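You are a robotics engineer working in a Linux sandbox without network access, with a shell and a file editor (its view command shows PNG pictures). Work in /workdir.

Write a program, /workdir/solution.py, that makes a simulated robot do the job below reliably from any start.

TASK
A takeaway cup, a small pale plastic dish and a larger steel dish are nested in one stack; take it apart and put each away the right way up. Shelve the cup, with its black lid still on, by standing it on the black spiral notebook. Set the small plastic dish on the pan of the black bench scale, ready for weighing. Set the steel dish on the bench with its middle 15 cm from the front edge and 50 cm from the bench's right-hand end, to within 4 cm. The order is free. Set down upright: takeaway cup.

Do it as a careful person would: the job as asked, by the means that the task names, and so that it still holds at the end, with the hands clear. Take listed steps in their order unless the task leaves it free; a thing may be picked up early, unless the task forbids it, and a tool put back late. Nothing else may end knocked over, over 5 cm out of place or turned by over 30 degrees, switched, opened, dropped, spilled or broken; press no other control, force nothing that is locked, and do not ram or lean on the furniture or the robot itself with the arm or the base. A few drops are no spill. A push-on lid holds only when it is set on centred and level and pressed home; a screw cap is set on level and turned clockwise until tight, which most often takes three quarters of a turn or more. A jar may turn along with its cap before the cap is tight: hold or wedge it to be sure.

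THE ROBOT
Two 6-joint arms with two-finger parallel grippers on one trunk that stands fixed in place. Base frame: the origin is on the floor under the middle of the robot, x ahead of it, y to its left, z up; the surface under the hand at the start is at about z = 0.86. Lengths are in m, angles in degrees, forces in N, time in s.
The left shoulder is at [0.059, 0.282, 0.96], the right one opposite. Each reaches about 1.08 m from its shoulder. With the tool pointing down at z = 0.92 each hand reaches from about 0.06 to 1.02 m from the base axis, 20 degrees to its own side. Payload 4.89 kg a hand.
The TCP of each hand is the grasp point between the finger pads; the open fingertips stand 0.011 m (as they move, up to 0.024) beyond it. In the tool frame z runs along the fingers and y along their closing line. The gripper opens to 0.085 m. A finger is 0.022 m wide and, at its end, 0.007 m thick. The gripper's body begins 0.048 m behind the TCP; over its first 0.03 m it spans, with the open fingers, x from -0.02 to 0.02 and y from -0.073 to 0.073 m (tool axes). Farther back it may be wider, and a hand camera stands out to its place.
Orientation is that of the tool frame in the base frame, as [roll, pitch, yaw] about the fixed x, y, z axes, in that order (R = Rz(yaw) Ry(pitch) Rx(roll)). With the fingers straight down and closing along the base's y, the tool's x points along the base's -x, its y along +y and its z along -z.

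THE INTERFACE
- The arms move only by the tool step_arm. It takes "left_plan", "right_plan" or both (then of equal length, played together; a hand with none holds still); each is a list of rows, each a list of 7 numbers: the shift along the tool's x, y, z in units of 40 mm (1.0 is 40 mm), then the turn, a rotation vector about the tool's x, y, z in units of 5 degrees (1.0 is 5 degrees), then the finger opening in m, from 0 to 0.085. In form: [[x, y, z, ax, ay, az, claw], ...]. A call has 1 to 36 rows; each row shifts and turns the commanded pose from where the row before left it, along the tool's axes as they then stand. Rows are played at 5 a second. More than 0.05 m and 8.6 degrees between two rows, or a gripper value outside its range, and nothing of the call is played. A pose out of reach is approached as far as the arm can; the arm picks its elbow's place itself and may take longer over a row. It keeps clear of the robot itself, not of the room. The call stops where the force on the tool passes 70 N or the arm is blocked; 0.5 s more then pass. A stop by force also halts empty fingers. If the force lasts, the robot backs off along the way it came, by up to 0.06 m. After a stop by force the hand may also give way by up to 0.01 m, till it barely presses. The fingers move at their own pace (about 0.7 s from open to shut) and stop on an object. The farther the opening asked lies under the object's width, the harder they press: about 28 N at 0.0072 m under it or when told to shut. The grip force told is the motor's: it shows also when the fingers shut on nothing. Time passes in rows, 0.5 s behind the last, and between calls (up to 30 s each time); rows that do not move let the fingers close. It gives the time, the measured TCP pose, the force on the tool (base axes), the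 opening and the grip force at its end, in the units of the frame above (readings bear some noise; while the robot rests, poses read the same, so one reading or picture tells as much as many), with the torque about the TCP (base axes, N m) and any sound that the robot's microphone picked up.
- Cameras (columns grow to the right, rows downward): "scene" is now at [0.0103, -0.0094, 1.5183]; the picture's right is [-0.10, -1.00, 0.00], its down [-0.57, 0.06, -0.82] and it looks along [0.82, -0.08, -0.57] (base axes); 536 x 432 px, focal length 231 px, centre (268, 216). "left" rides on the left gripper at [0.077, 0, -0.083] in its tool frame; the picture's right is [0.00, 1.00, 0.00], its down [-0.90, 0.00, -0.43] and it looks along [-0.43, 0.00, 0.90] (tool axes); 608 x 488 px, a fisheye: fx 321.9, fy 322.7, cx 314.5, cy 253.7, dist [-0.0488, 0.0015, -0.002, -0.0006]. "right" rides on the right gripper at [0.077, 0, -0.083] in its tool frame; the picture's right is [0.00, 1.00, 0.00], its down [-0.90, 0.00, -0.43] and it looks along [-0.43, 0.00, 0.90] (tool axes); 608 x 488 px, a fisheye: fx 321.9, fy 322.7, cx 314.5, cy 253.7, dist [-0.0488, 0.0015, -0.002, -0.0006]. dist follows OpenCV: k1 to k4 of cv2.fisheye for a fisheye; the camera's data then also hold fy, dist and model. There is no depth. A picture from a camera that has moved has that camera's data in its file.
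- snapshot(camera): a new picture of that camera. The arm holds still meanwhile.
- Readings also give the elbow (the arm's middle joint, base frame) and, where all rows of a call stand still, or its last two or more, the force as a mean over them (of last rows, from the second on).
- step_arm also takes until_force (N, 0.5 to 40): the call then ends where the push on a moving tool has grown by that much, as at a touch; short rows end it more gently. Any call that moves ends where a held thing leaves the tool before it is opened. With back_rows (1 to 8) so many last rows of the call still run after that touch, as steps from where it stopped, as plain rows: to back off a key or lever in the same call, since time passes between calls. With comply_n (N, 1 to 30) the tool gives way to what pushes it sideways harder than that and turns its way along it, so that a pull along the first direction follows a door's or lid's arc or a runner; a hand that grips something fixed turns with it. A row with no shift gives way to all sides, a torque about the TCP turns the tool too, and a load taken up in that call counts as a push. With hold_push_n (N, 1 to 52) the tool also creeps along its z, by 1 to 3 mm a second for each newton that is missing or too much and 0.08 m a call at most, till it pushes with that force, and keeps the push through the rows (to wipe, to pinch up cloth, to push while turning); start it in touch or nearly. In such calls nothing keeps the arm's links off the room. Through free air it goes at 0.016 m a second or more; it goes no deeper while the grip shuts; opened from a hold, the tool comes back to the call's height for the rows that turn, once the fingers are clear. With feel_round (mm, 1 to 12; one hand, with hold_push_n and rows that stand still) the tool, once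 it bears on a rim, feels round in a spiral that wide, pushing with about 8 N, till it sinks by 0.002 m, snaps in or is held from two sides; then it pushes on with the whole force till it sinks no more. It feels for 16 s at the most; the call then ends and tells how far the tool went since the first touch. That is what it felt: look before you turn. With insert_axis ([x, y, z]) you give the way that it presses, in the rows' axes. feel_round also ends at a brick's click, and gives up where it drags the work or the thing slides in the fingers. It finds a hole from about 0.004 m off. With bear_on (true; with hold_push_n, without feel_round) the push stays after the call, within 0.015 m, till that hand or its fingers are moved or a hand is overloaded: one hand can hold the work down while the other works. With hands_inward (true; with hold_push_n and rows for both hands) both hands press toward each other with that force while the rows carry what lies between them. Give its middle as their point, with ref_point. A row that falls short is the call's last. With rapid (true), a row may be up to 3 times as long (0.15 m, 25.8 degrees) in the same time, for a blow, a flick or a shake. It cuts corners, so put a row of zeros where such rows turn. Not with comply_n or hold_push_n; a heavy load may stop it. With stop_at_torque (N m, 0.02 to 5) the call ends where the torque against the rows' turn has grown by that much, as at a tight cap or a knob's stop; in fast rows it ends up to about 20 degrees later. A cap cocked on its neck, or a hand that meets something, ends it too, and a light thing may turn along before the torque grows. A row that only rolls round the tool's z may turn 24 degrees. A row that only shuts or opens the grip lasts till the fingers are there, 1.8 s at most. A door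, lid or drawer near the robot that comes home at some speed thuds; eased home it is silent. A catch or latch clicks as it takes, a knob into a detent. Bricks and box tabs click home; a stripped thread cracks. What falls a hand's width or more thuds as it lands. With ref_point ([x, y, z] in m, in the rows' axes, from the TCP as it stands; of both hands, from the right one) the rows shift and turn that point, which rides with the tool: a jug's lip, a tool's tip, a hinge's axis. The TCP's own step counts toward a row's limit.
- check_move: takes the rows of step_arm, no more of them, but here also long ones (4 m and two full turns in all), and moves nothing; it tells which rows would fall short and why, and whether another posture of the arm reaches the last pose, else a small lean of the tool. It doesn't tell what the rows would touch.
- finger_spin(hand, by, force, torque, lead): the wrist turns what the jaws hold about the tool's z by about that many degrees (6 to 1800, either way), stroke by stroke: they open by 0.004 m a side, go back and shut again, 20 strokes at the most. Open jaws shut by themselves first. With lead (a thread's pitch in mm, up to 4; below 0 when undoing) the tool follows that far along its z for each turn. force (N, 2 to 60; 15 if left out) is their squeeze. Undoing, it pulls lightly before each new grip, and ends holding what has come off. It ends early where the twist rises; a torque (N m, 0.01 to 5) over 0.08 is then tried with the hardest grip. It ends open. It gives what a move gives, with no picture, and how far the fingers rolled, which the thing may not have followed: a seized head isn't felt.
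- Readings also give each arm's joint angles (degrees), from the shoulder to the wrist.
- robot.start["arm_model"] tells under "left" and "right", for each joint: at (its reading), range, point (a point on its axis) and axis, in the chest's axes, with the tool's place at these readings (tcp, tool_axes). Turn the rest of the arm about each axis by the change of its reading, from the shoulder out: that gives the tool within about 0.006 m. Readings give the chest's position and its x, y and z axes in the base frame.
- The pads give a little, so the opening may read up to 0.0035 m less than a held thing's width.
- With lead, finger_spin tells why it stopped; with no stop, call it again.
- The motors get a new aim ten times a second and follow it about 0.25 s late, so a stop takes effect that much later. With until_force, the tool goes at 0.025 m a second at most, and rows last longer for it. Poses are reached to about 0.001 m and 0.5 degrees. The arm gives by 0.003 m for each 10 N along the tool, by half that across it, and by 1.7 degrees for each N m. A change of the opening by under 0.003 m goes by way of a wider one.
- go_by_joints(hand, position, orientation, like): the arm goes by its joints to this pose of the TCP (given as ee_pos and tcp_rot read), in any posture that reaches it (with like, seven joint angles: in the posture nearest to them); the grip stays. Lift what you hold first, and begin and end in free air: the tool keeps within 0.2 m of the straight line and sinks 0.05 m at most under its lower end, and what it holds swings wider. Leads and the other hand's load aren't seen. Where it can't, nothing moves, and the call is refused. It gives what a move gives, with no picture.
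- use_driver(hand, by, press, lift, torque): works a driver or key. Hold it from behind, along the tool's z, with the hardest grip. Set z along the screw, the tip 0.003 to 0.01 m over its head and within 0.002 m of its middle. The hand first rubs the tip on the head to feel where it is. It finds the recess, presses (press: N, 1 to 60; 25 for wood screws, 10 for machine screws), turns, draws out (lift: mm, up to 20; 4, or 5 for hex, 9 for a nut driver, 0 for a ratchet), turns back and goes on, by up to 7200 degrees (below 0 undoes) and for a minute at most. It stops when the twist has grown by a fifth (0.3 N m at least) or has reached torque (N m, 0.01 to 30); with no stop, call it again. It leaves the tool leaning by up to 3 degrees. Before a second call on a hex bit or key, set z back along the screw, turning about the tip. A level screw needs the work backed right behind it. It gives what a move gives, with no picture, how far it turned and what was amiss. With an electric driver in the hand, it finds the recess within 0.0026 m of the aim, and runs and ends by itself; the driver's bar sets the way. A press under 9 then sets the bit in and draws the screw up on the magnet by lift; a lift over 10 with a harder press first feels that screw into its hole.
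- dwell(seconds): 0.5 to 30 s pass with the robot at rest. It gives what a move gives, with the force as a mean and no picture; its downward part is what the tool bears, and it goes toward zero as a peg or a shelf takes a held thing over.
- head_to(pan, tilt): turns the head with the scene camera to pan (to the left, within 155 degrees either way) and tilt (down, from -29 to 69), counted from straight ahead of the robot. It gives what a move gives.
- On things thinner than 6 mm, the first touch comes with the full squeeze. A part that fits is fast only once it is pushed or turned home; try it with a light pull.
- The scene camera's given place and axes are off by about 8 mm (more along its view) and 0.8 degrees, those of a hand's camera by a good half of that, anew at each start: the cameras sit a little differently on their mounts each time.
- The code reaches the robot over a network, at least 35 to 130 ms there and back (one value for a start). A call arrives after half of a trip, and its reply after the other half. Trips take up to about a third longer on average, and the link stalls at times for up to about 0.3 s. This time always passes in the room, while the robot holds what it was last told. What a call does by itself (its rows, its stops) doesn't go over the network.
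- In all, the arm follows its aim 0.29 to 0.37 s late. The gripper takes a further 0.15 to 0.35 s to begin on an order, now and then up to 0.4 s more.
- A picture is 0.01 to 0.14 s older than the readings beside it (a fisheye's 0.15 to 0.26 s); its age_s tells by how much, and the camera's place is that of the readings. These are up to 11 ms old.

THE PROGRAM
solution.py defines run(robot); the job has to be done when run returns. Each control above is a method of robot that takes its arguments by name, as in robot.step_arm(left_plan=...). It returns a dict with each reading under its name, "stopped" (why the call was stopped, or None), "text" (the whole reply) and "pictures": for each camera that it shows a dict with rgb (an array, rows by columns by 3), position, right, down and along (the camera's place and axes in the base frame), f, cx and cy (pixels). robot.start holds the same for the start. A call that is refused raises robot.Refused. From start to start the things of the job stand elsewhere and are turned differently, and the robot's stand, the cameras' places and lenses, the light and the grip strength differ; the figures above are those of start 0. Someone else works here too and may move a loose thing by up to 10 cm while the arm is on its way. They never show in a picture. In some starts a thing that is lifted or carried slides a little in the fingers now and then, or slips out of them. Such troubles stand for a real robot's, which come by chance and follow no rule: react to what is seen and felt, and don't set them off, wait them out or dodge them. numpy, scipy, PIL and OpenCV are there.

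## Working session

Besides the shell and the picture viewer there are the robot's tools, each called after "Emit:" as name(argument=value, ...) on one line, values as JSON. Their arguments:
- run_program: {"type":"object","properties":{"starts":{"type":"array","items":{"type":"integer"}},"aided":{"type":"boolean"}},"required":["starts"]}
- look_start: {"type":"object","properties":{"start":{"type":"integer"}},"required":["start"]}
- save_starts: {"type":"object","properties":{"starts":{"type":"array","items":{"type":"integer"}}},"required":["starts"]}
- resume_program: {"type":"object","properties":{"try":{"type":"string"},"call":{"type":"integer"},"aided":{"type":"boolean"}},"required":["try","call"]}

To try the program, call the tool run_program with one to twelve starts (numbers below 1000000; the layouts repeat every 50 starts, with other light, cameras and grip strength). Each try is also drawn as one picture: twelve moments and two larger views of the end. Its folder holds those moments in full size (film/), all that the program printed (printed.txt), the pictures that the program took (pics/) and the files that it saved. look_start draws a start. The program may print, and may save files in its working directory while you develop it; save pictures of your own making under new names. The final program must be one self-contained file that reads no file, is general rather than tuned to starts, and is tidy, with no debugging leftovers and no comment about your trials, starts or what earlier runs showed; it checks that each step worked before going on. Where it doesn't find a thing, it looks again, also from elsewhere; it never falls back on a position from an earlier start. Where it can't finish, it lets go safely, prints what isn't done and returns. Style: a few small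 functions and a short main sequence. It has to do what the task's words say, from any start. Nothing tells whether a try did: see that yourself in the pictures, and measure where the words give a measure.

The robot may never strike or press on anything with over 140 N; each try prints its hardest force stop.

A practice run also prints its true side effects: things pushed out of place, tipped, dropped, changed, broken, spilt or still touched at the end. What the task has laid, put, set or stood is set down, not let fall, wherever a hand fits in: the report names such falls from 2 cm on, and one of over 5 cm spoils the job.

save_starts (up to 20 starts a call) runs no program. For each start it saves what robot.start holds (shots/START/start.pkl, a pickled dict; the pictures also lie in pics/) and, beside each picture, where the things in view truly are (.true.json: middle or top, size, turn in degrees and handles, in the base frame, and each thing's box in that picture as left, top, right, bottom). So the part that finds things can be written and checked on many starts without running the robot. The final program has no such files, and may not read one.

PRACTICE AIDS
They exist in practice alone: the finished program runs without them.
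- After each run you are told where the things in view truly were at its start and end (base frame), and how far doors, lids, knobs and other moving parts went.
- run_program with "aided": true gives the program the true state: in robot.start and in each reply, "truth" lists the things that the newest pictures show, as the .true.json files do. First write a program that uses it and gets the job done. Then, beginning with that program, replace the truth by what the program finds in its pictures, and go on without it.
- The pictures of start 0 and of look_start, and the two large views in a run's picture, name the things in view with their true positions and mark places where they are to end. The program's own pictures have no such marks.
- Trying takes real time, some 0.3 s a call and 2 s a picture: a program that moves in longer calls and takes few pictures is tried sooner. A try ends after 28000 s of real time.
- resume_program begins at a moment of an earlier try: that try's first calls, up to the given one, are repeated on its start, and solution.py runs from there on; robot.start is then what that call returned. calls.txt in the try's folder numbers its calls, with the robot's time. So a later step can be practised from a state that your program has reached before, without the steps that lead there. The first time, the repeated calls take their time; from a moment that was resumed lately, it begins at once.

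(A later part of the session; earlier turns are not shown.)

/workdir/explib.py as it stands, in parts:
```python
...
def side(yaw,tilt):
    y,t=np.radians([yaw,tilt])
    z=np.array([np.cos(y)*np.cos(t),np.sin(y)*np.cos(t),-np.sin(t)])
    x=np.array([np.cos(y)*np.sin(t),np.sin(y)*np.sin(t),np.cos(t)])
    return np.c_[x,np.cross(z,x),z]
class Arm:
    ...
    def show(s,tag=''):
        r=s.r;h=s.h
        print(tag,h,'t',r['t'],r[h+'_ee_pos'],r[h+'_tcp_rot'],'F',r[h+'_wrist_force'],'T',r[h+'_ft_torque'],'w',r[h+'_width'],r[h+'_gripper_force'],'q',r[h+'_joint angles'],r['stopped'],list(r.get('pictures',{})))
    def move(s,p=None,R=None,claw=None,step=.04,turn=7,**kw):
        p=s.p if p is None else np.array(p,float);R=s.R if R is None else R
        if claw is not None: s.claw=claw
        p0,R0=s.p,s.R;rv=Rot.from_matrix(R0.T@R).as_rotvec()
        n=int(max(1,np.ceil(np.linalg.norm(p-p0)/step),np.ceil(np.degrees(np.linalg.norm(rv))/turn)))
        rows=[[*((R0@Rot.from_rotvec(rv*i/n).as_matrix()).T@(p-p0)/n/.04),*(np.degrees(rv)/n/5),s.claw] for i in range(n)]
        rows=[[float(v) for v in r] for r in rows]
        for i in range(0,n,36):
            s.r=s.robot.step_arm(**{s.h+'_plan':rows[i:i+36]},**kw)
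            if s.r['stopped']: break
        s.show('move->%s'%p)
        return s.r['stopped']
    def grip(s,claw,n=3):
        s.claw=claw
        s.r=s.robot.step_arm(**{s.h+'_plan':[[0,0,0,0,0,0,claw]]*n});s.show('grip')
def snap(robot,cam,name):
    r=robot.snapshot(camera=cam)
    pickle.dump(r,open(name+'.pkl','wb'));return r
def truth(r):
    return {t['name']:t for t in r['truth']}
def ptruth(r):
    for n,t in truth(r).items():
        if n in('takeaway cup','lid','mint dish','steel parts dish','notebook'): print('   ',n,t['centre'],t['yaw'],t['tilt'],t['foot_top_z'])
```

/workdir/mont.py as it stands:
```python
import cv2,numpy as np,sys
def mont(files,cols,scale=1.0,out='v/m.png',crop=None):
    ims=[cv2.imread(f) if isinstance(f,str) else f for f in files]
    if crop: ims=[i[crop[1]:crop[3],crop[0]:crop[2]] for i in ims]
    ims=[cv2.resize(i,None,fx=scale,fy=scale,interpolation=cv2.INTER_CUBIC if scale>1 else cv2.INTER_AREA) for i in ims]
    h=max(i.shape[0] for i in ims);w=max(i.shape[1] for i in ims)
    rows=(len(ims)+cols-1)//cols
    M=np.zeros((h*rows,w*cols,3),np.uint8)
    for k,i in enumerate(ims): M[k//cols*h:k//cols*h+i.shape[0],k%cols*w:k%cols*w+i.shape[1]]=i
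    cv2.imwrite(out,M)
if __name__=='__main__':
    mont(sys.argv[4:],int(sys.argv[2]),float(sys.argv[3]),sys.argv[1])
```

```bash
cd /workdir; ls runs/003_start0 runs/003_start0/*/; head -40 runs/003_start0/printed.txt; cat runs/003_start0/calls.txt | cut -c1-150
```

```text
runs/003_start0:
calls.txt
film
film.png
low.pkl
lows.pkl
nb0.pkl
nb0s.pkl
nb1.pkl
nb1s.pkl
pics
printed.txt
scale.pkl
side0.pkl
side1.pkl
side1s.pkl
solution.py
top.pkl

runs/003_start0/film/:
00_0s.png
01_6s.png
02_6s.png
03_7s.png
04_13s.png
05_15s.png
06_15s.png
07_22s.png
08_22s.png
09_25s.png
10_25s.png
11_25s.png

runs/003_start0/pics/:
000_left.json
000_left.png
000_right.json
000_right.png
000_scene.json
000_scene.png
002_right.json
002_right.png
005_right.json
005_right.png
007_right.json
007_right.png
008_scene.json
008_scene.png
010_left.json
010_left.png
014_left.json
014_left.png
015_scene.json
015_scene.png
020_right.json
020_right.png
021_scene.json
021_scene.png
023_right.json
023_right.png
024_scene.json
024_scene.png
move->[ 0.4  -0.12  1.04] right t 2.2 [0.4006, -0.1203, 1.0406] [-179.9, 0.0, 180.0] F [0.3, 0.0, 0.6] T [-0.03, 0.01, -0.02] w 0.0852 0.0 q [24.2, -6.1, 0.0, 110.9, 104.7, 90.1, 24.2] None []
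t: 2.2
left_ee_pos: [0.5126, 0.2819, 1.2296]
left_tcp_rot: [-180.0, 0.0, 180.0]
left_wrist_force: [-0.1, -0.1, 0.1]
left_ft_torque: [0.01, 0.02, -0.02]
left_width: 0.0855
left_gripper_force: 0.1
left_joint angles: [0.5, -3.8, 0.0, 80.9, 77.1, 90.0, 0.5]
left_elbow: [0.0338, 0.4124, 1.3852]
right_ee_pos: [0.4006, -0.1203, 1.0406]
right_tcp_rot: [-179.9, 0.0, 180.0]
right_wrist_force: [0.3, 0.0, 0.6]
right_ft_torque: [-0.03, 0.01, -0.02]
right_width: 0.0852
right_gripper_force: 0.0
right_joint angles: [24.2, -6.1, 0.0, 110.9, 104.7, 90.1, 24.2]
right_elbow: [0.0184, -0.4312, 1.3824]
right joints allow a turn about the tool's z of: [150.0, -200.0]
chest position: [0.0, 0.0002, 0.9601]
chest axes: [[1.0, 0.0, 0.0], [0.0, 1.0, 0.0], [0.0, 0.0, 1.0]]
head pan, tilt: [-5.6, 34.8]
['stopped', 'text', 't', 'left_ee_pos', 'left_tcp_rot', 'left_wrist_force', 'left_ft_torque', 'left_width', 'left_gripper_force', 'left_joint angles', 'left_elbow', 'right_ee_pos', 'right_tcp_rot', 'right_wrist_force', 'right_ft_torque', 'right_width', 'right_gripper_force', 'right_joint angles', 'right_elbow', "right joints allow a turn about the tool's z of", 'chest position', 'chest axes', 'head pan, tilt', 'truth', 'pictures']
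taken
['stopped', 'text', 'taken', 'truth', 'pictures']
move->[ 0.4465 -0.2477  1.0384] right t 5.8 [0.4455, -0.2479, 1.0371] [179.9, -65.1, 110.0] F [-0.2, 0.0, 0.4] T [0.0, 0.03, 0.01] w 0.0852 0.1 q [-21.1, 3.8, 0.0, 110.9, 59.9, 46.9, 25.7] None []
move->[ 0.4279 -0.1966  0.958 ] right t 7.3 [0.4277, -0.1975, 0.957] [180.0, -65.2, 110.1] F [0.4, 1.5, -0.1] T [0.0, -0.01, 0.0] w 0.0852 0.0 q [-15.5, 7.4, 0.0, 121.3, 77.1, 42.4, 30.4] None []
move->[0.675 0.14  1.05 ] left t 10.4 [0.6204, 0.1781, 1.0961] [179.7, -0.3, 180.0] F [-0.4, 0.3, -0.8] T [-0.02, -0.03, 0.02] w 0.0855 0.1 q [10.7, 14.5, 0.0, 80.3, 94.5, 90.2, 10.8] stopped in row 8 (left hand): the arm was blocked (hand on something outside); the commanded pose is now the measured one []
move->[0.4  0.25 1.05] left t 13.3 [0.4001, 0.2491, 1.0501] [179.8, 20.1, 120.1] F [0.0, -0.2, 0.9] T [-0.04, 0.03, 0.0] w 0.0855 0.0 q [-6.8, -28.1, 0.0, 128.7, 109.0, 71.7, -65.3] None []
move->[0.4  0.06 0.94] left t 15.3 [0.396, 0.0609, 0.9412] [-179.6, 34.7, 90.1] F [1.3, -0.8, -0.2] T [0.05, -0.03, 0.0] w 0.0855 0.1 q [13.8, -1.5, 0.0, 133.2, 140.7, 56.3, -73.5] None []
move->[0.4  0.25 1.1 ] left t 17.6 [0.4048, 0.2506, 1.0986] [-179.9, 20.5, 119.8] F [-0.6, 0.0, 0.3] T [-0.01, -0.02, 0.0] w 0.0855 0.0 q [-7.4, -28.4, 0.0, 121.7, 101.3, 71.1, -66.3] None []
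move->[ 0.4277 -0.1975  1.107 ] right t 19.2 [0.4286, -0.1994, 1.1069] [179.7, -64.8, 110.2] F [0.1, 0.7, -0.4] T [0.04, 0.0, 0.01] w 0.0852 0.1 q [-15.7, -2.8, 0.0, 107.0, 53.3, 42.6, 30.7] None []
move->[ 0.52 -0.22  1.5 ] right t 22.2 [0.5204, -0.2191, 1.4988] [-179.2, -65.0, 34.5] F [-0.2, 0.0, 0.6] T [-0.03, 0.02, 0.04] w 0.0852 0.1 q [-12.7, -21.4, 0.0, 86.8, 120.5, 47.6, 155.2] None []
move->[ 0.66 -0.3   1.58] right t 24.4 [0.6595, -0.3001, 1.5784] [-180.0, -55.0, 24.7] F [0.2, 0.5, 1.0] T [0.01, -0.02, -0.02] w 0.0852 0.1 q [-13.5, 5.2, 0.0, 43.3, 96.8, 59.5, 155.6] None []
1 2.2 s step_arm
2 2.2 s snapshot
3 5.8 s step_arm
4 5.9 s snapshot
5 7.3 s step_arm
6 7.4 s snapshot
7 7.5 s snapshot
8 10.4 s step_arm
9 10.5 s snapshot
10 13.3 s step_arm
11 15.3 s step_arm
12 15.3 s snapshot
13 15.5 s snapshot
14 17.6 s step_arm
15 19.2 s step_arm
16 22.2 s step_arm
17 22.3 s snapshot
18 22.4 s snapshot
19 24.4 s step_arm
20 24.5 s snapshot
21 24.6 s snapshot
```

View /workdir/runs/003_start0/film.png

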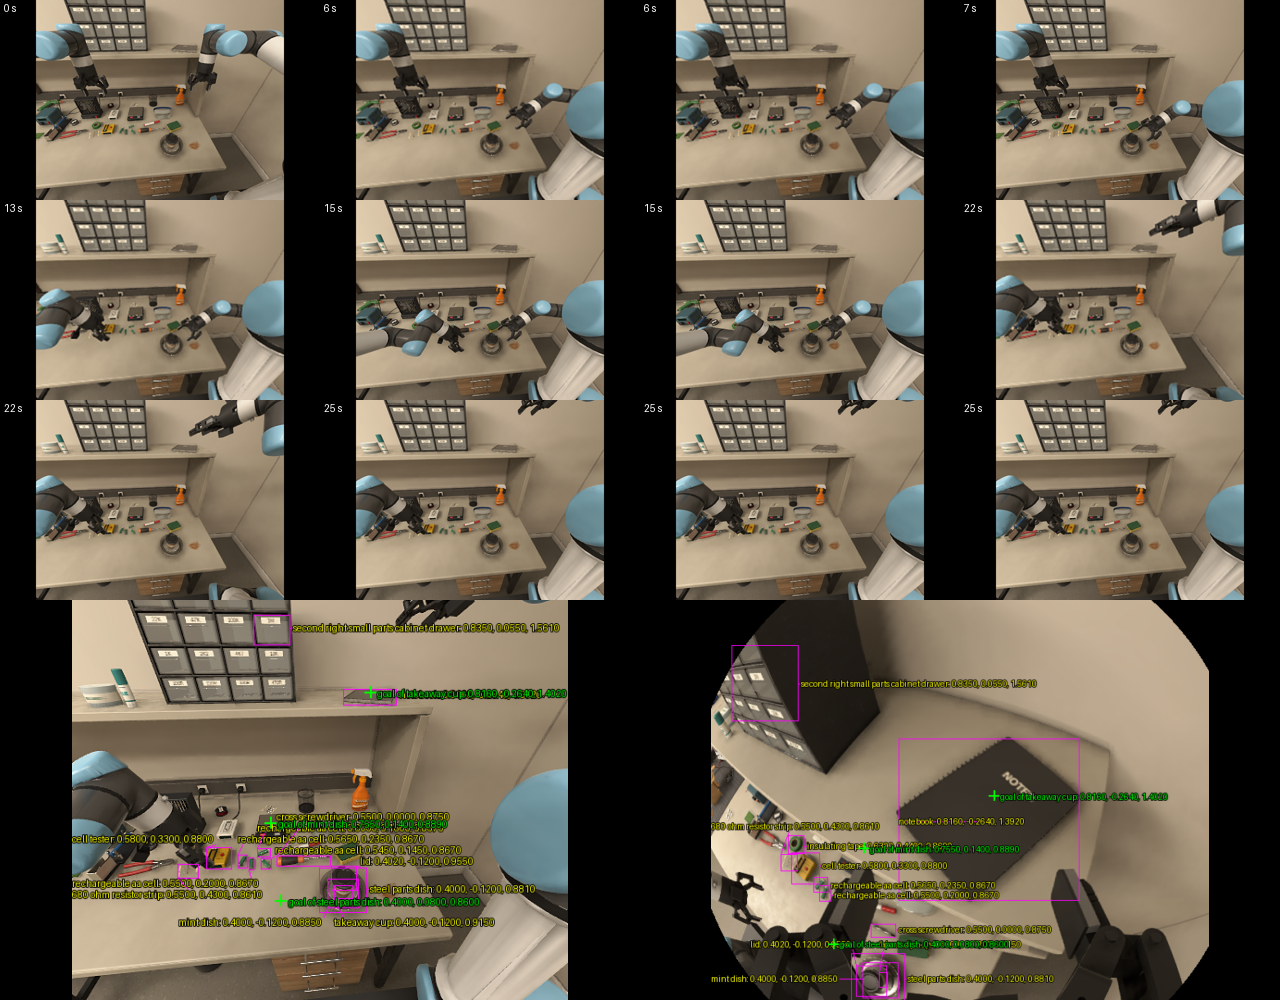

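```bash
cd /workdir; P=runs/003_start0/pics; python mont.py v/a.png 2 1.5 $P/002_right.png $P/005_right.png $P/007_right.png $P/014_left.png;  python mont.py v/b.png 3 1 $P/010_left.png $P/020_right.png $P/023_right.png
```

```text
(no output)
```

View /workdir/v/a.png

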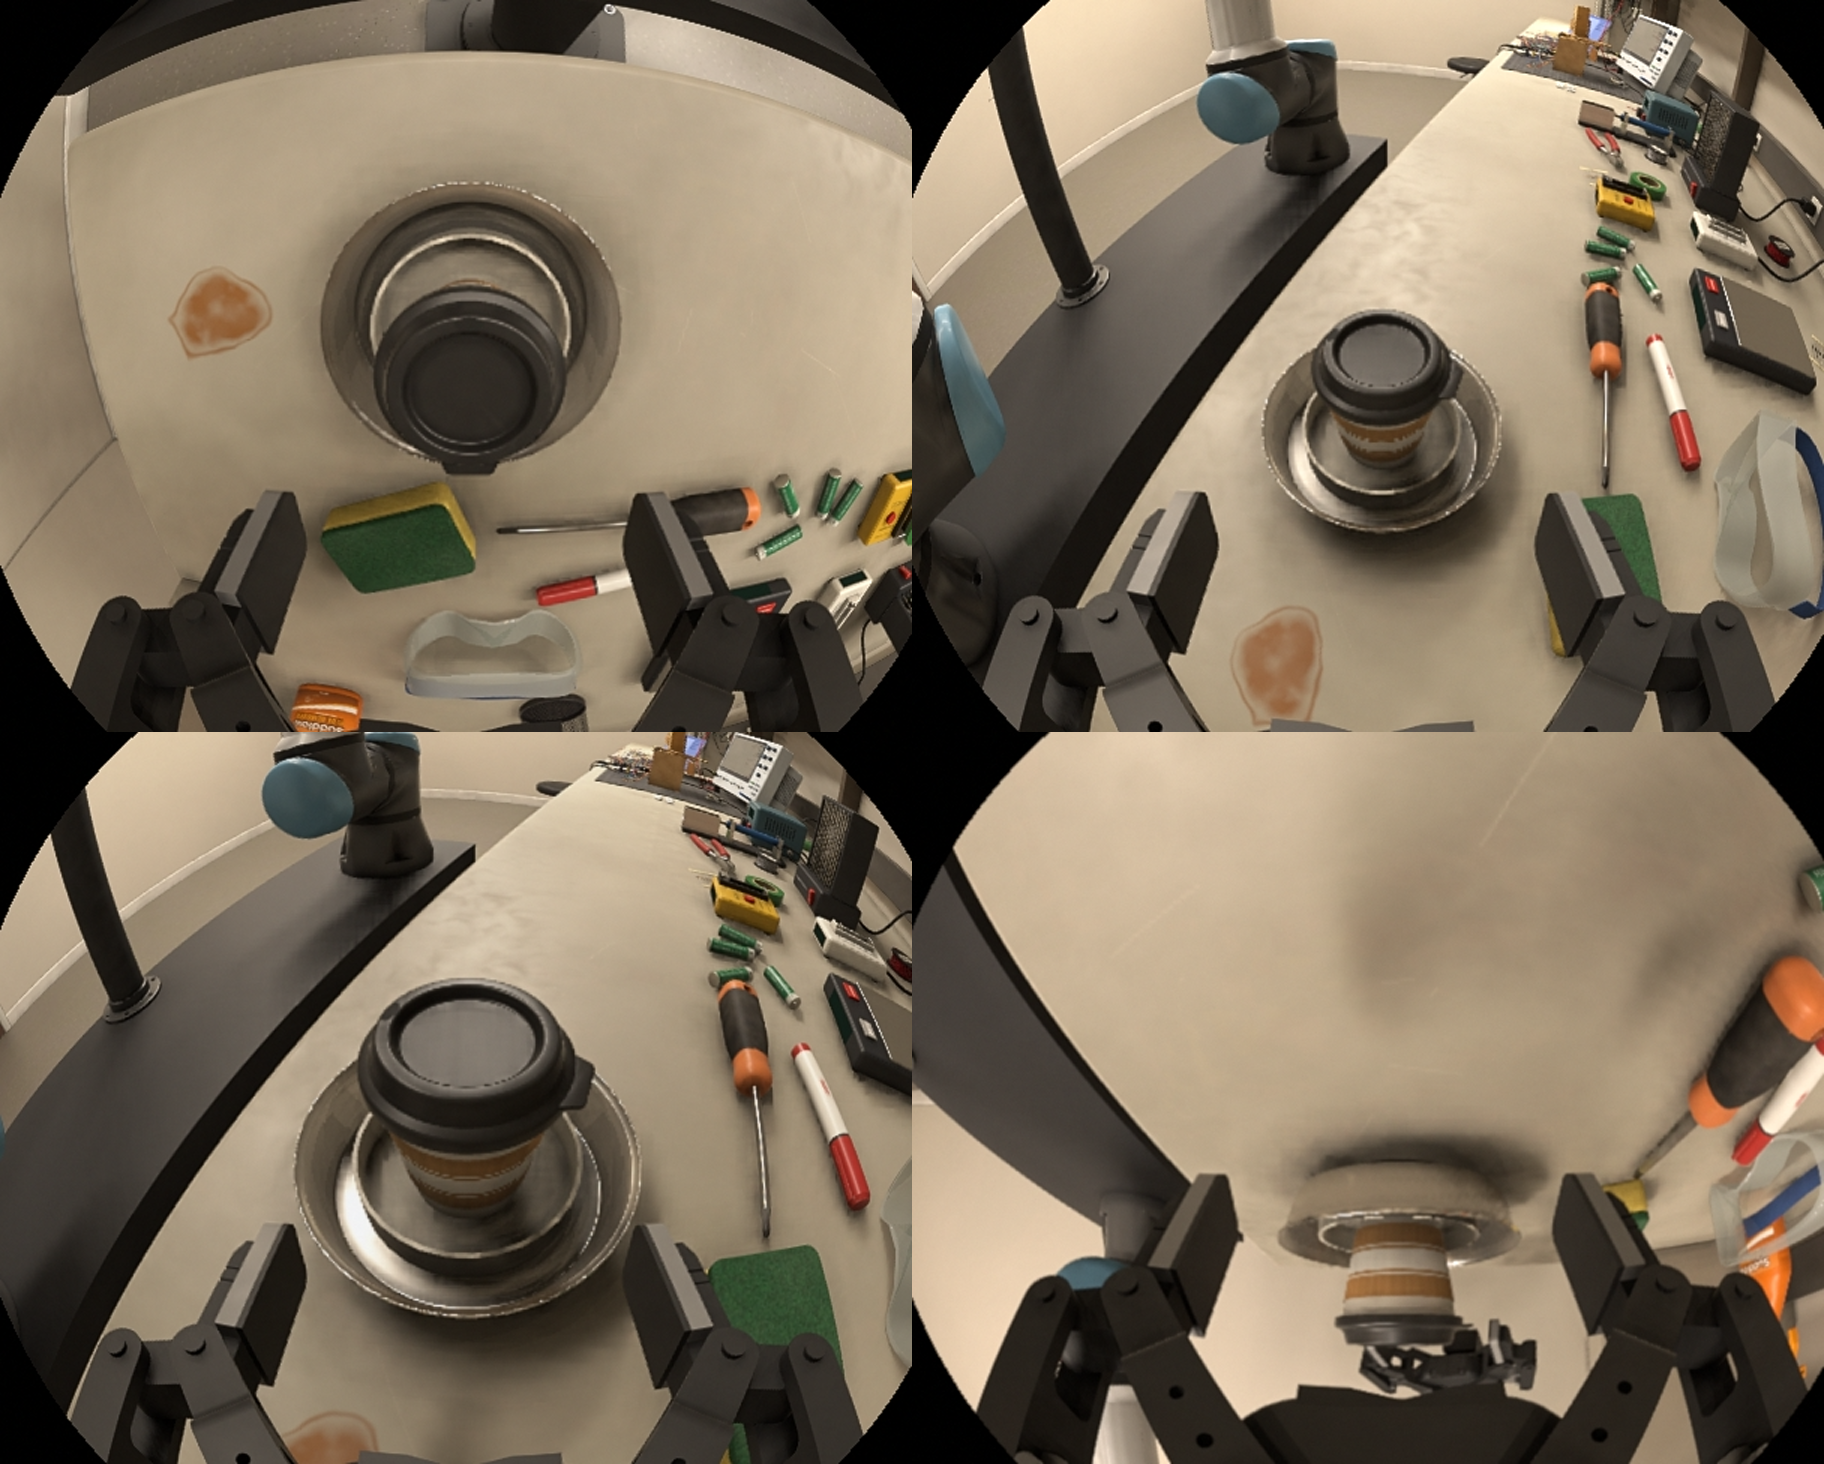

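View /workdir/v/b.png

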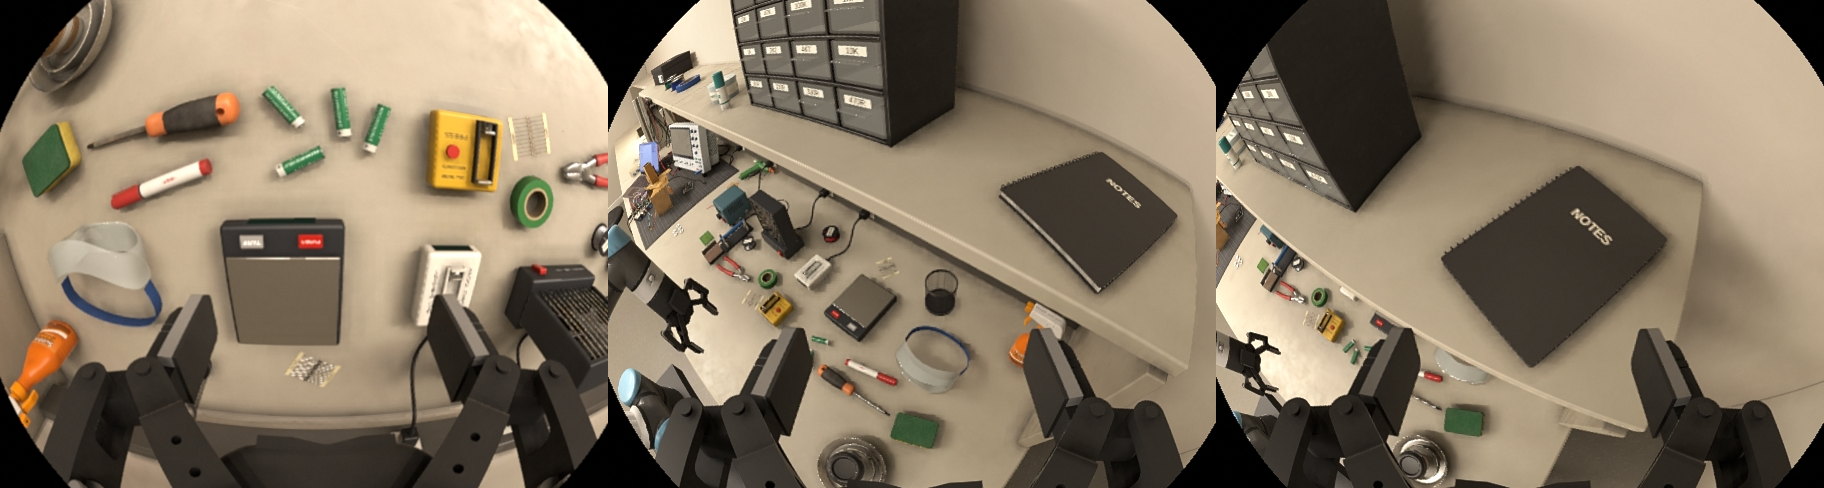

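```bash
cd /workdir; cat > vis.py <<'E'
import numpy as np,cv2,pickle,json
np.set_printoptions(precision=4,suppress=True,linewidth=200)
def load(png):
    p=json.load(open(png[:-4]+'.json'))
    p={k:(np.array(v) if isinstance(v,list) else v) for k,v in p.items()}
    p['rgb']=cv2.imread(png)[:,:,::-1].copy();return p
def project(pic,P):
    d=np.asarray(P,float)-pic['position']
    x,y,z=d@pic['right'],d@pic['down'],d@pic['along']
    if 'dist' in pic:
        r=np.hypot(x,y)+1e-12;th=np.arctan2(r,z);k=pic['dist']
        s=th*(1+k[0]*th**2+k[1]*th**4+k[2]*th**6+k[3]*th**8)/r
        s=np.where(th<1.3,s,1e4)
    else: s=1/np.maximum(z,1e-4)
    return np.stack([pic['cx']+pic['f']*x*s,pic['cy']+pic.get('fy',pic['f'])*y*s],-1)
def plane(pic,O,U,V,nu,nv):
    i,j=np.meshgrid(np.arange(nu),np.arange(nv))
    uv=project(pic,np.array(O)+i[...,None]*np.array(U)+j[...,None]*np.array(V)).astype(np.float32)
    return cv2.remap(pic['rgb'],uv[...,0],uv[...,1],cv2.INTER_CUBIC)[:,:,::-1].copy()
def top(pic,z,x0,x1,y0,y1,res,grid=.05):
    im=plane(pic,[x1,y1,z],[0,-res,0],[-res,0,0],int((y1-y0)/res),int((x1-x0)/res))
    if grid:
        for x in np.arange(np.ceil(x0/grid),x1/grid)*grid:
            for y in np.arange(np.ceil(y0/grid),y1/grid)*grid:
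                cv2.drawMarker(im,(int(round((y1-y)/res)),int(round((x1-x)/res))),(0,255,0),cv2.MARKER_CROSS,7)
            cv2.putText(im,'%.2f'%x,(0,int((x1-x)/res)),0,.4,(0,255,255))
        for y in np.arange(np.ceil(y0/grid),y1/grid)*grid: cv2.putText(im,'%.2f'%y,(int((y1-y)/res)-14,10),0,.35,(0,255,255))
    return im
def rings(pic,rs,scale,crop):
    im=cv2.resize(pic['rgb'][:,:,::-1],None,fx=scale,fy=scale,interpolation=cv2.INTER_CUBIC)
    a=np.linspace(0,2*np.pi,72)
    for k,(x,y,z,r) in enumerate(rs):
        for u,v in (project(pic,np.c_[x+r*np.cos(a),y+r*np.sin(a),z+0*a])+.5)*scale-.5:
            cv2.circle(im,(int(round(u)),int(round(v))),1,[(0,255,0),(0,0,255),(255,255,0),(255,0,255)][k%4],-1)
    return im[crop[1]*scale:crop[3]*scale,crop[0]*scale:crop[2]*scale]
E
python - <<'E'
from vis import *
from mont import mont
P='runs/003_start0/pics/'
rs=[(.4,-.12,.902,.074),(.4,-.12,.896,.05),(.4,-.12,.952,.0385),(.4,-.12,.963,.028),(.4,-.12,.878,.025)]
a=rings(load(P+'002_right.png'),rs,3,(190,100,440,330));b=rings(load(P+'007_right.png'),rs,3,(190,160,440,390))
im=plane(load(P+'014_left.png'),[.3,-.12,1.0],[.00027,0,0],[0,0,-.00027],750,690)
for x in np.arange(.3,.5,.01):
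  for z in np.arange(.86,1,.01): cv2.circle(im,(int((x-.3)/.00027),int((1-z)/.00027)),1,(0,255,0),-1)
d=top(load(P+'020_right.png'),1.386,.5,1.1,-.55,.2,.001)
mont([a,b,im,d],2,1,'v/a.png')
mont([top(load('shots/0/pics/000_scene.png'),.86,.15,1.05,-.55,.7,.0015),top(load(P+'010_left.png'),.889,.6,.9,0,.3,.0005)],2,1,'v/b.png')
E
```

```text
(no output)
```

View /workdir/v/a.png

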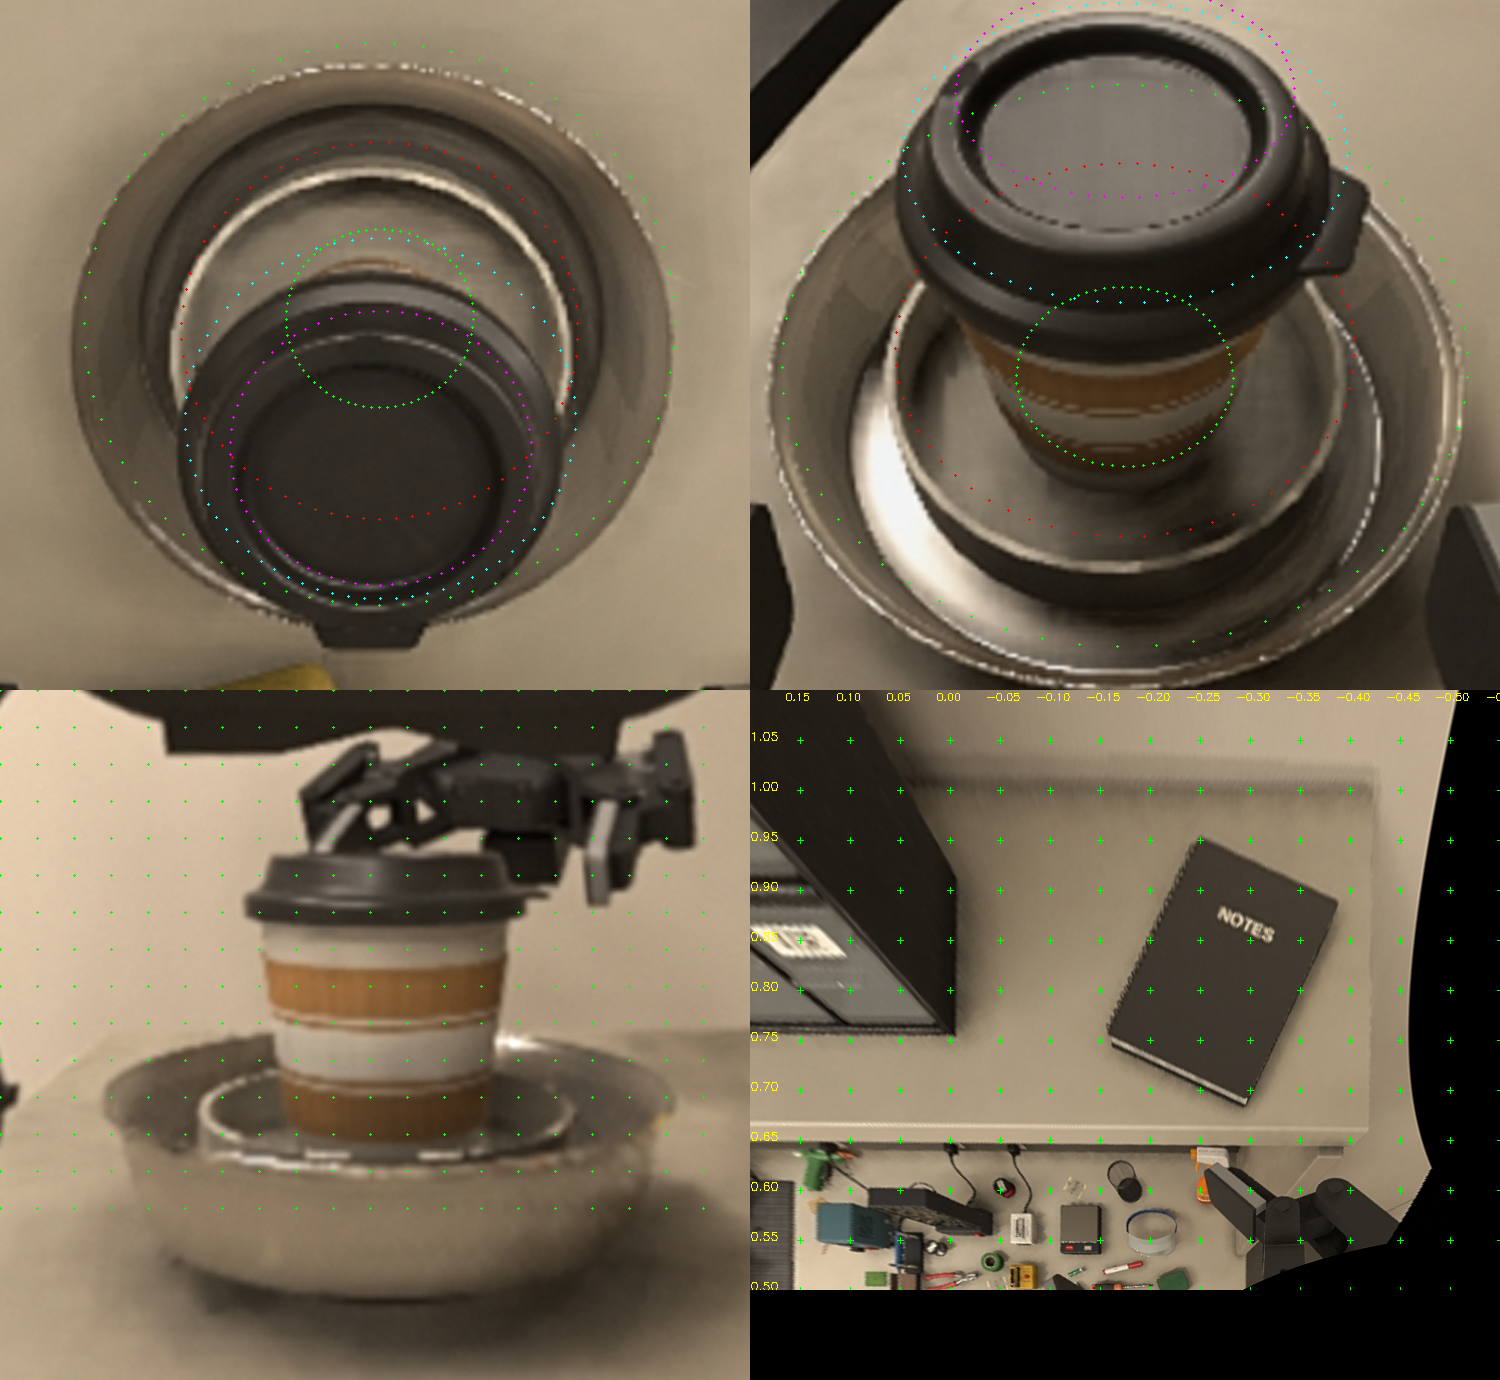

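View /workdir/v/b.png

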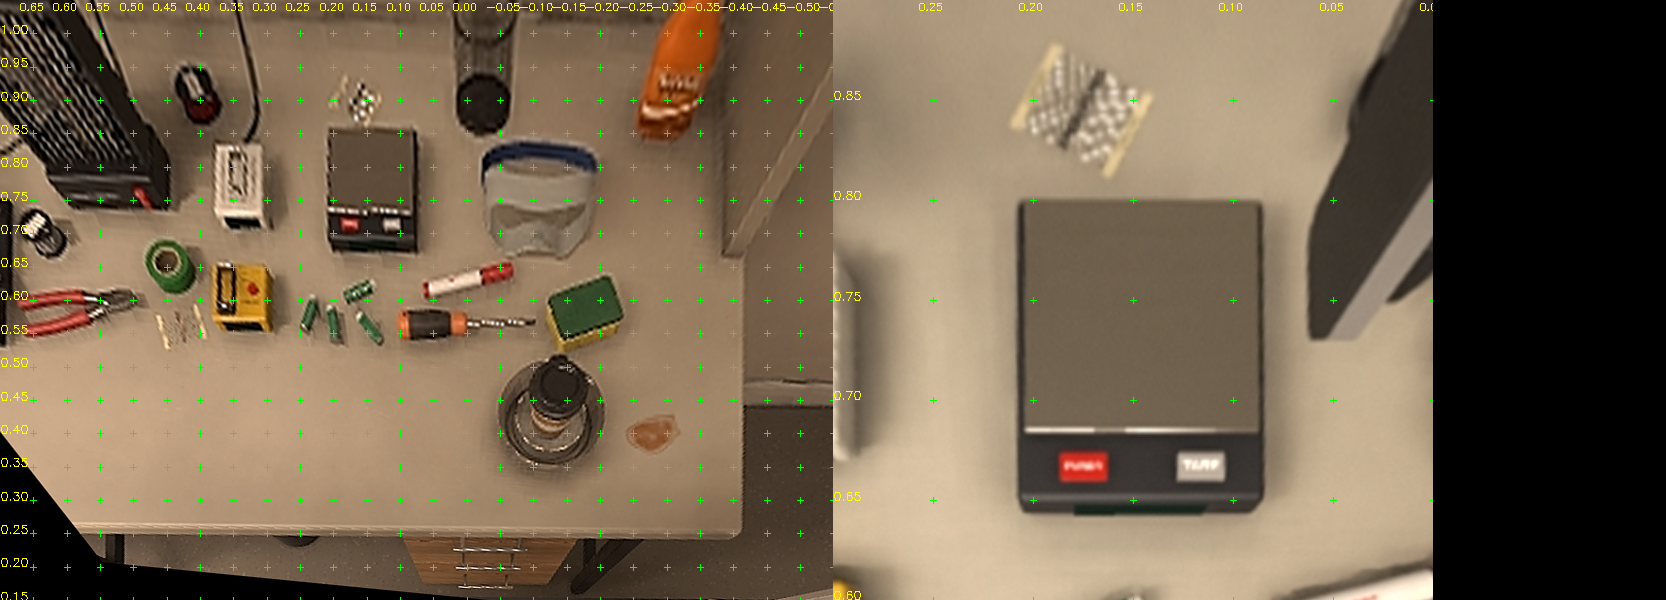

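```bash
cd /workdir; python - <<'E'
s=open('explib.py').read()
s=s.replace("        rows=[[float(v)","        if not kw: rows+=[[0,0,0,0,0,0,s.claw]]*2;n+=2\n        rows=[[float(v)")
s=s.replace("""    pickle.dump(r,open(name+'.pkl','wb'));return r""","""    pickle.dump(r,open(name+'.pkl','wb'));print('SNAP',name);ptruth(r);return r""")
s=s.replace("""r['stopped'],list(r.get('pictures',{})))""","""r['stopped'],[l for l in r['text'].split('\\n') if not l.startswith(('t:','left','right','chest','head'))]);ptruth(r)""")
s=s[:s.index('def ptruth')]+'''LAST={}
def ptruth(r):
    for n,t in truth(r).items():
        if n in('takeaway cup','mint dish','steel parts dish','notebook','scale pan'):
            v=(t.get('centre',t.get('top')),t['yaw'],t.get('tilt'),t.get('foot_top_z'))
            if LAST.get(n)!=v: print('      *',n,*v)
            LAST[n]=v
def where(n): return np.array(LAST[n][0])
'''
open('explib.py','w').write(s)
E
cat > aided_main.py <<'E'
def at(p,z): return np.array([p[0],p[1],z])
def calib(robot,A,s):
    for k,(p,R) in enumerate([([.48,.16*s,1.12],side(235,90)),([.48,.16*s,1.10],side(125,90)),([.48,.16*s,1.08],side(180,110)),([.40,.16*s,1.08],side(180,70))]):
        A.move(p,R);snap(robot,A.h,f'cal_{A.h}{k}')
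def run(robot):
    ptruth(robot.start);pickle.dump(robot.start,open('start.pkl','wb'))
    bench=np.array(truth(robot.start)['lab bench top']['top']);front=bench[0]-.15;goal=bench+[0,-.27,0]
    R=Arm(robot,'right');L=Arm(robot,'left');D=side(180,90)
    calib(robot,L,1);L.move([.42,.35,1.1],D)
    calib(robot,R,-1)
    R.move(at(where('takeaway cup'),1.06)+[.03,0,0],D);snap(robot,'right','top')
    S=side(110,25)
    R.move(at(where('takeaway cup'),.98)-S[:,2]*.12,S);snap(robot,'right','side0')
    R.move(at(where('takeaway cup'),.92)-S[:,2]*.07,S);snap(robot,'right','side1')
    R.move(at(where('takeaway cup'),.92),S,step=.015);snap(robot,'right','side2')
    R.grip(0.,5);snap(robot,'right','held0')
    R.move(R.p+[0,0,.04],step=.01);snap(robot,'right','held1')
    R.move(R.p+[0,0,.06],step=.02)
    nb=where('notebook');yaw=np.degrees(np.arctan2(nb[1]+.42,nb[0]-.06))+10
    S=side(yaw,25);u=at(S[:,2],0);u/=u[0]
    stand=at(nb,1.50)-u*(nb[0]-front-.32)
    R.move(stand,S);snap(robot,'right','nb0');snap(robot,'scene','nb0s')
    R.move(at(where('notebook'),1.46),S,step=.03);snap(robot,'right','nb1')
    R.move(at(where('notebook'),1.45),S,step=.03)
    R.move(at(where('notebook'),1.43),S,step=.002,until_force=3);snap(robot,'right','nb2')
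    R.grip(.085,5);snap(robot,'right','nb3')
    R.move(R.p-S[:,2]*.08,step=.015);snap(robot,'right','nb4')
    R.move(stand);snap(robot,'right','nb5')
    R.move([.42,-.42,1.2],D)
    L.move(at(where('mint dish'),1.0)+[.03,0,0],D);snap(robot,'left','m0')
    o=np.array([0,.0487,0])
    L.move(at(where('mint dish'),.94)+o,D,claw=.014);snap(robot,'left','m1')
    L.move(at(where('mint dish'),.906)+o,D,step=.005,until_force=4);snap(robot,'left','m2')
    L.grip(0,4)
    L.move(L.p+[0,0,.045],step=.01);snap(robot,'left','m3')
    sc=where('scale pan')
    L.move([front+.2,sc[1]+o[1],.952],step=.03);snap(robot,'left','m4')
    L.move(at(where('scale pan'),.952)+o+[-.1,0,0],step=.03);snap(robot,'left','m5')
    L.move(at(where('scale pan'),.94)+o,step=.03);snap(robot,'left','m6')
    L.move(at(where('scale pan'),.912)+o,step=.002,until_force=3)
    L.grip(.016,4);L.move(L.p+[0,0,.04],step=.01)
    L.move(at(where('scale pan'),1.0),claw=.085);snap(robot,'left','m7')
    L.move([front+.2,sc[1],1.0])
    L.move(at(where('steel parts dish'),1.0)+[.03,0,0],D);snap(robot,'left','s0')
    S=Rot.from_euler('x',-15,degrees=True).as_matrix()@D;o=np.array([0,.0725,0])
    L.move(at(where('steel parts dish'),.905)+o-S[:,2]*.04,S,claw=.025);snap(robot,'left','s1')
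    L.move(at(where('steel parts dish'),.905)+o,S,step=.005,until_force=4);snap(robot,'left','s2')
    L.grip(0,4)
    L.move(L.p+[0,0,.018],step=.006);snap(robot,'left','s3')
    L.move(at(goal,.923)+o,step=.03);snap(robot,'left','s4')
    L.move(at(goal,.895)+o,step=.002,until_force=4)
    L.grip(.025,4);L.move(L.p-S[:,2]*.04,step=.01)
    L.move(at(goal,1.0)+[.03,0,0],D,claw=.085);snap(robot,'left','s5')
E
cat explib.py aided_main.py > solution.py
```

```text
(no output)
```

Emit:
run_program(starts=[0], aided=true)

```text
start 0: the program ran to its end; ended at 124 s after 82 calls; force stops 0; side effects: none; picture: runs/004_start0/film.png
truly, at the start (base frame, m): takeaway cup middle [0.4, -0.12, 0.915], turned -90.0 degrees; notebook middle [0.816, -0.264, 1.392], turned -115.0 degrees; mint dish middle [0.4, -0.12, 0.885], turned -90.0 degrees; scale pan top [0.755, 0.14, 0.889], turned -90.0 degrees; steel parts dish middle [0.4, -0.12, 0.881], turned -90.0 degrees; lab bench top top [0.4, 0.35, 0.86], turned -90.0 degrees; lid middle [0.402, -0.12, 0.955], turned -90.0 degrees; tester spring contact middle [0.555, 0.345, 0.894], slid to -0.0 (shut 0.0, open 0.005); cell test button middle [0.58, 0.308, 0.891], slid to -0.0 (shut 0.0, open 0.002); 100 ohm resistor strip middle [0.82, 0.345, 1.399], turned -95.0 degrees; 220 ohm resistor strip middle [0.83, 0.249, 1.399], turned -90.0 degrees; cell tester middle [0.58, 0.33, 0.88], turned -90.0 degrees; rechargeable aa cell middle [0.565, 0.235, 0.867], turned -18.0 degrees; bottom second small parts cabinet drawer middle [0.835, 0.249, 1.415], slid to 0.0 (shut 0.0, open 0.125); rechargeable aa cell middle [0.55, 0.2, 0.867], turned 8.0 degrees; sponge middle [0.56, -0.17, 0.876]
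truly, at the end (base frame, m): takeaway cup middle [0.819, -0.262, 1.436], turned 179.0 degrees; notebook middle [0.816, -0.264, 1.392], turned -115.0 degrees; mint dish middle [0.756, 0.143, 0.9], turned -90.0 degrees; scale pan top [0.755, 0.14, 0.889], turned -90.0 degrees; steel parts dish middle [0.399, 0.083, 0.881], turned -92.0 degrees; lab bench top top [0.4, 0.35, 0.86], turned -90.0 degrees; cross screwdriver middle [0.55, 0.0, 0.875], turned -85.0 degrees; rechargeable aa cell middle [0.545, 0.145, 0.867], turned 40.0 degrees; rechargeable aa cell middle [0.55, 0.2, 0.867], turned 8.0 degrees; rechargeable aa cell middle [0.6, 0.16, 0.867], turned -65.0 degrees; marker pen middle [0.615, 0.0, 0.869], turned -76.0 degrees; rechargeable aa cell middle [0.565, 0.235, 0.867], turned -18.0 degrees; scale tare button middle [0.677, 0.11, 0.888], slid to -0.0 (shut 0.0, open 0.002); scale power button middle [0.677, 0.17, 0.888], slid to -0.0 (shut 0.0, open 0.002); cell test button middle [0.58, 0.308, 0.891], slid to -0.0 (shut 0.0, open 0.002); sponge middle [0.56, -0.17, 0.876]
truly, parts that move: tester spring contact slides from 0 (shut) to 5 (open) mm: -0 at the start, -0 to -0 on the way, -0 at the end; cell test button slides from 0 (shut) to 2 (open) mm: -0 at the start, -0 to -0 on the way, -0 at the end; bottom second small parts cabinet drawer slides from 0 (shut) to 125 (open) mm: 0 at the start, 0 to 0 on the way, 0 at the end; scale power button slides from 0 (shut) to 2 (open) mm: -0 at the start, -0 to -0 on the way, -0 at the end; scale tare button slides from 0 (shut) to 2 (open) mm: -0 at the start, -0 to -0 on the way, -0 at the end; charger spring contact slides from 0 (shut) to 5 (open) mm: -0 at the start, -0 to -0 on the way, -0 at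 the end; third right small parts cabinet drawer slides from 0 (shut) to 125 (open) mm: 0 at the start, 0 to 0 on the way, 0 at the end; bottom right small parts cabinet drawer slides from 0 (shut) to 125 (open) mm: 0 at the start, 0 to 0 on the way, 0 at the end
0.0] w 0.0851 0.1 q [43.5, 22.8, 0.0, 83.3, 106.1, 90.1, 43.9] None []
SNAP s0
move->[ 0.4    -0.0371  0.9436] left t 105.8 [0.4014, -0.0364, 0.9463] [-164.9, -0.3, 179.8] F [-0.3, 0.6, 0.2] T [0.0, -0.01, -0.03] w 0.0251 0.1 q [34.0, 10.3, 0.0, 112.5, 131.2, 77.4, 34.8] None []
SNAP s1
move->[ 0.4    -0.0475  0.905 ] left t 108.5 [0.3978, -0.0484, 0.902] [-165.0, 0.2, 179.8] F [-0.2, -0.1, 0.5] T [0.01, -0.04, 0.01] w 0.0251 0.0 q [35.5, 15.0, 0.0, 114.7, 138.6, 77.9, 36.3] None []
SNAP s2
grip left t 110.7 [0.3991, -0.0496, 0.9045] [-163.9, 0.3, -179.6] F [4.0, 0.3, 3.7] T [-0.53, 0.01, 0.32] w 0.0056 26.9 q [35.2, 14.7, 0.0, 115.1, 139.6, 77.1, 36.6] None []
      * steel parts dish [0.4, -0.12, 0.882] -91.0 2 [0.858, 0.906]
move->[ 0.3991 -0.0496  0.9225] left t 112.7 [0.3975, -0.0488, 0.9204] [-165.5, 0.2, 179.9] F [0.2, 0.1, -3.2] T [0.18, -0.02, 0.0] w 0.0051 26.4 q [35.8, 13.4, 0.0, 113.2, 135.4, 78.3, 36.6] None []
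      * steel parts dish [0.397, -0.119, 0.893] -92.0 6 [0.864, 0.922]
SNAP s3
move->[0.4    0.1525 0.923 ] left t 115.4 [0.4008, 0.1517, 0.9219] [-165.3, 0.1, 179.9] F [0.6, 0.8, -2.1] T [0.2, 0.01, -0.05] w 0.0051 26.1 q [11.7, -5.4, 0.0, 131.8, 129.5, 75.6, 11.9] None []
      * steel parts dish [0.4, 0.082, 0.894] -92.0 6 [0.865, 0.924]
SNAP s4
move->[0.4    0.1525 0.895 ] left t 118.0 [0.3999, 0.1523, 0.909] [-164.7, 0.1, 179.9] F [-0.3, 0.0, -1.0] T [0.0, -0.01, 0.0] w 0.0051 26.7 q [11.2, -4.3, 0.0, 133.3, 132.2, 75.0, 11.5] stopped in row 10 (left hand): the force on the tool changed by as much as was asked; the commanded pose now lies on the row's line, as far along as the tool got ["stopped in row 10 (left hand): the force on the tool changed by as much as was asked; the commanded pose now lies on the row's line, as far along as the tool got"]
      * steel parts dish [0.399, 0.082, 0.884] -92.0 4 [0.857, 0.91]
grip left t 120.0 [0.3991, 0.1524, 0.9089] [-165.2, 0.2, 179.9] F [0.1, 0.4, 0.0] T [0.0, 0.0, 0.01] w 0.0251 0.1 q [11.6, -4.3, 0.0, 133.3, 132.1, 75.6, 11.9] None []
      * steel parts dish [0.399, 0.083, 0.881] -92.0 0 [0.86, 0.902]
move->[0.3991 0.1628 0.9475] left t 122.1 [0.399, 0.163, 0.9472] [-165.2, 0.2, 179.9] F [0.5, 0.6, 0.0] T [0.01, -0.01, -0.01] w 0.0251 0.1 q [10.0, -9.2, 0.0, 130.4, 124.0, 75.5, 10.2] None []
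move->[0.43 0.08 1.  ] left t 123.9 [0.4323, 0.0778, 0.9996] [-180.0, 0.1, 180.0] F [1.0, 0.2, 0.7] T [-0.01, 0.0, -0.05] w 0.0849 0.0 q [27.2, 3.0, 0.0, 108.4, 111.5, 90.0, 27.2] None []
SNAP s5
```

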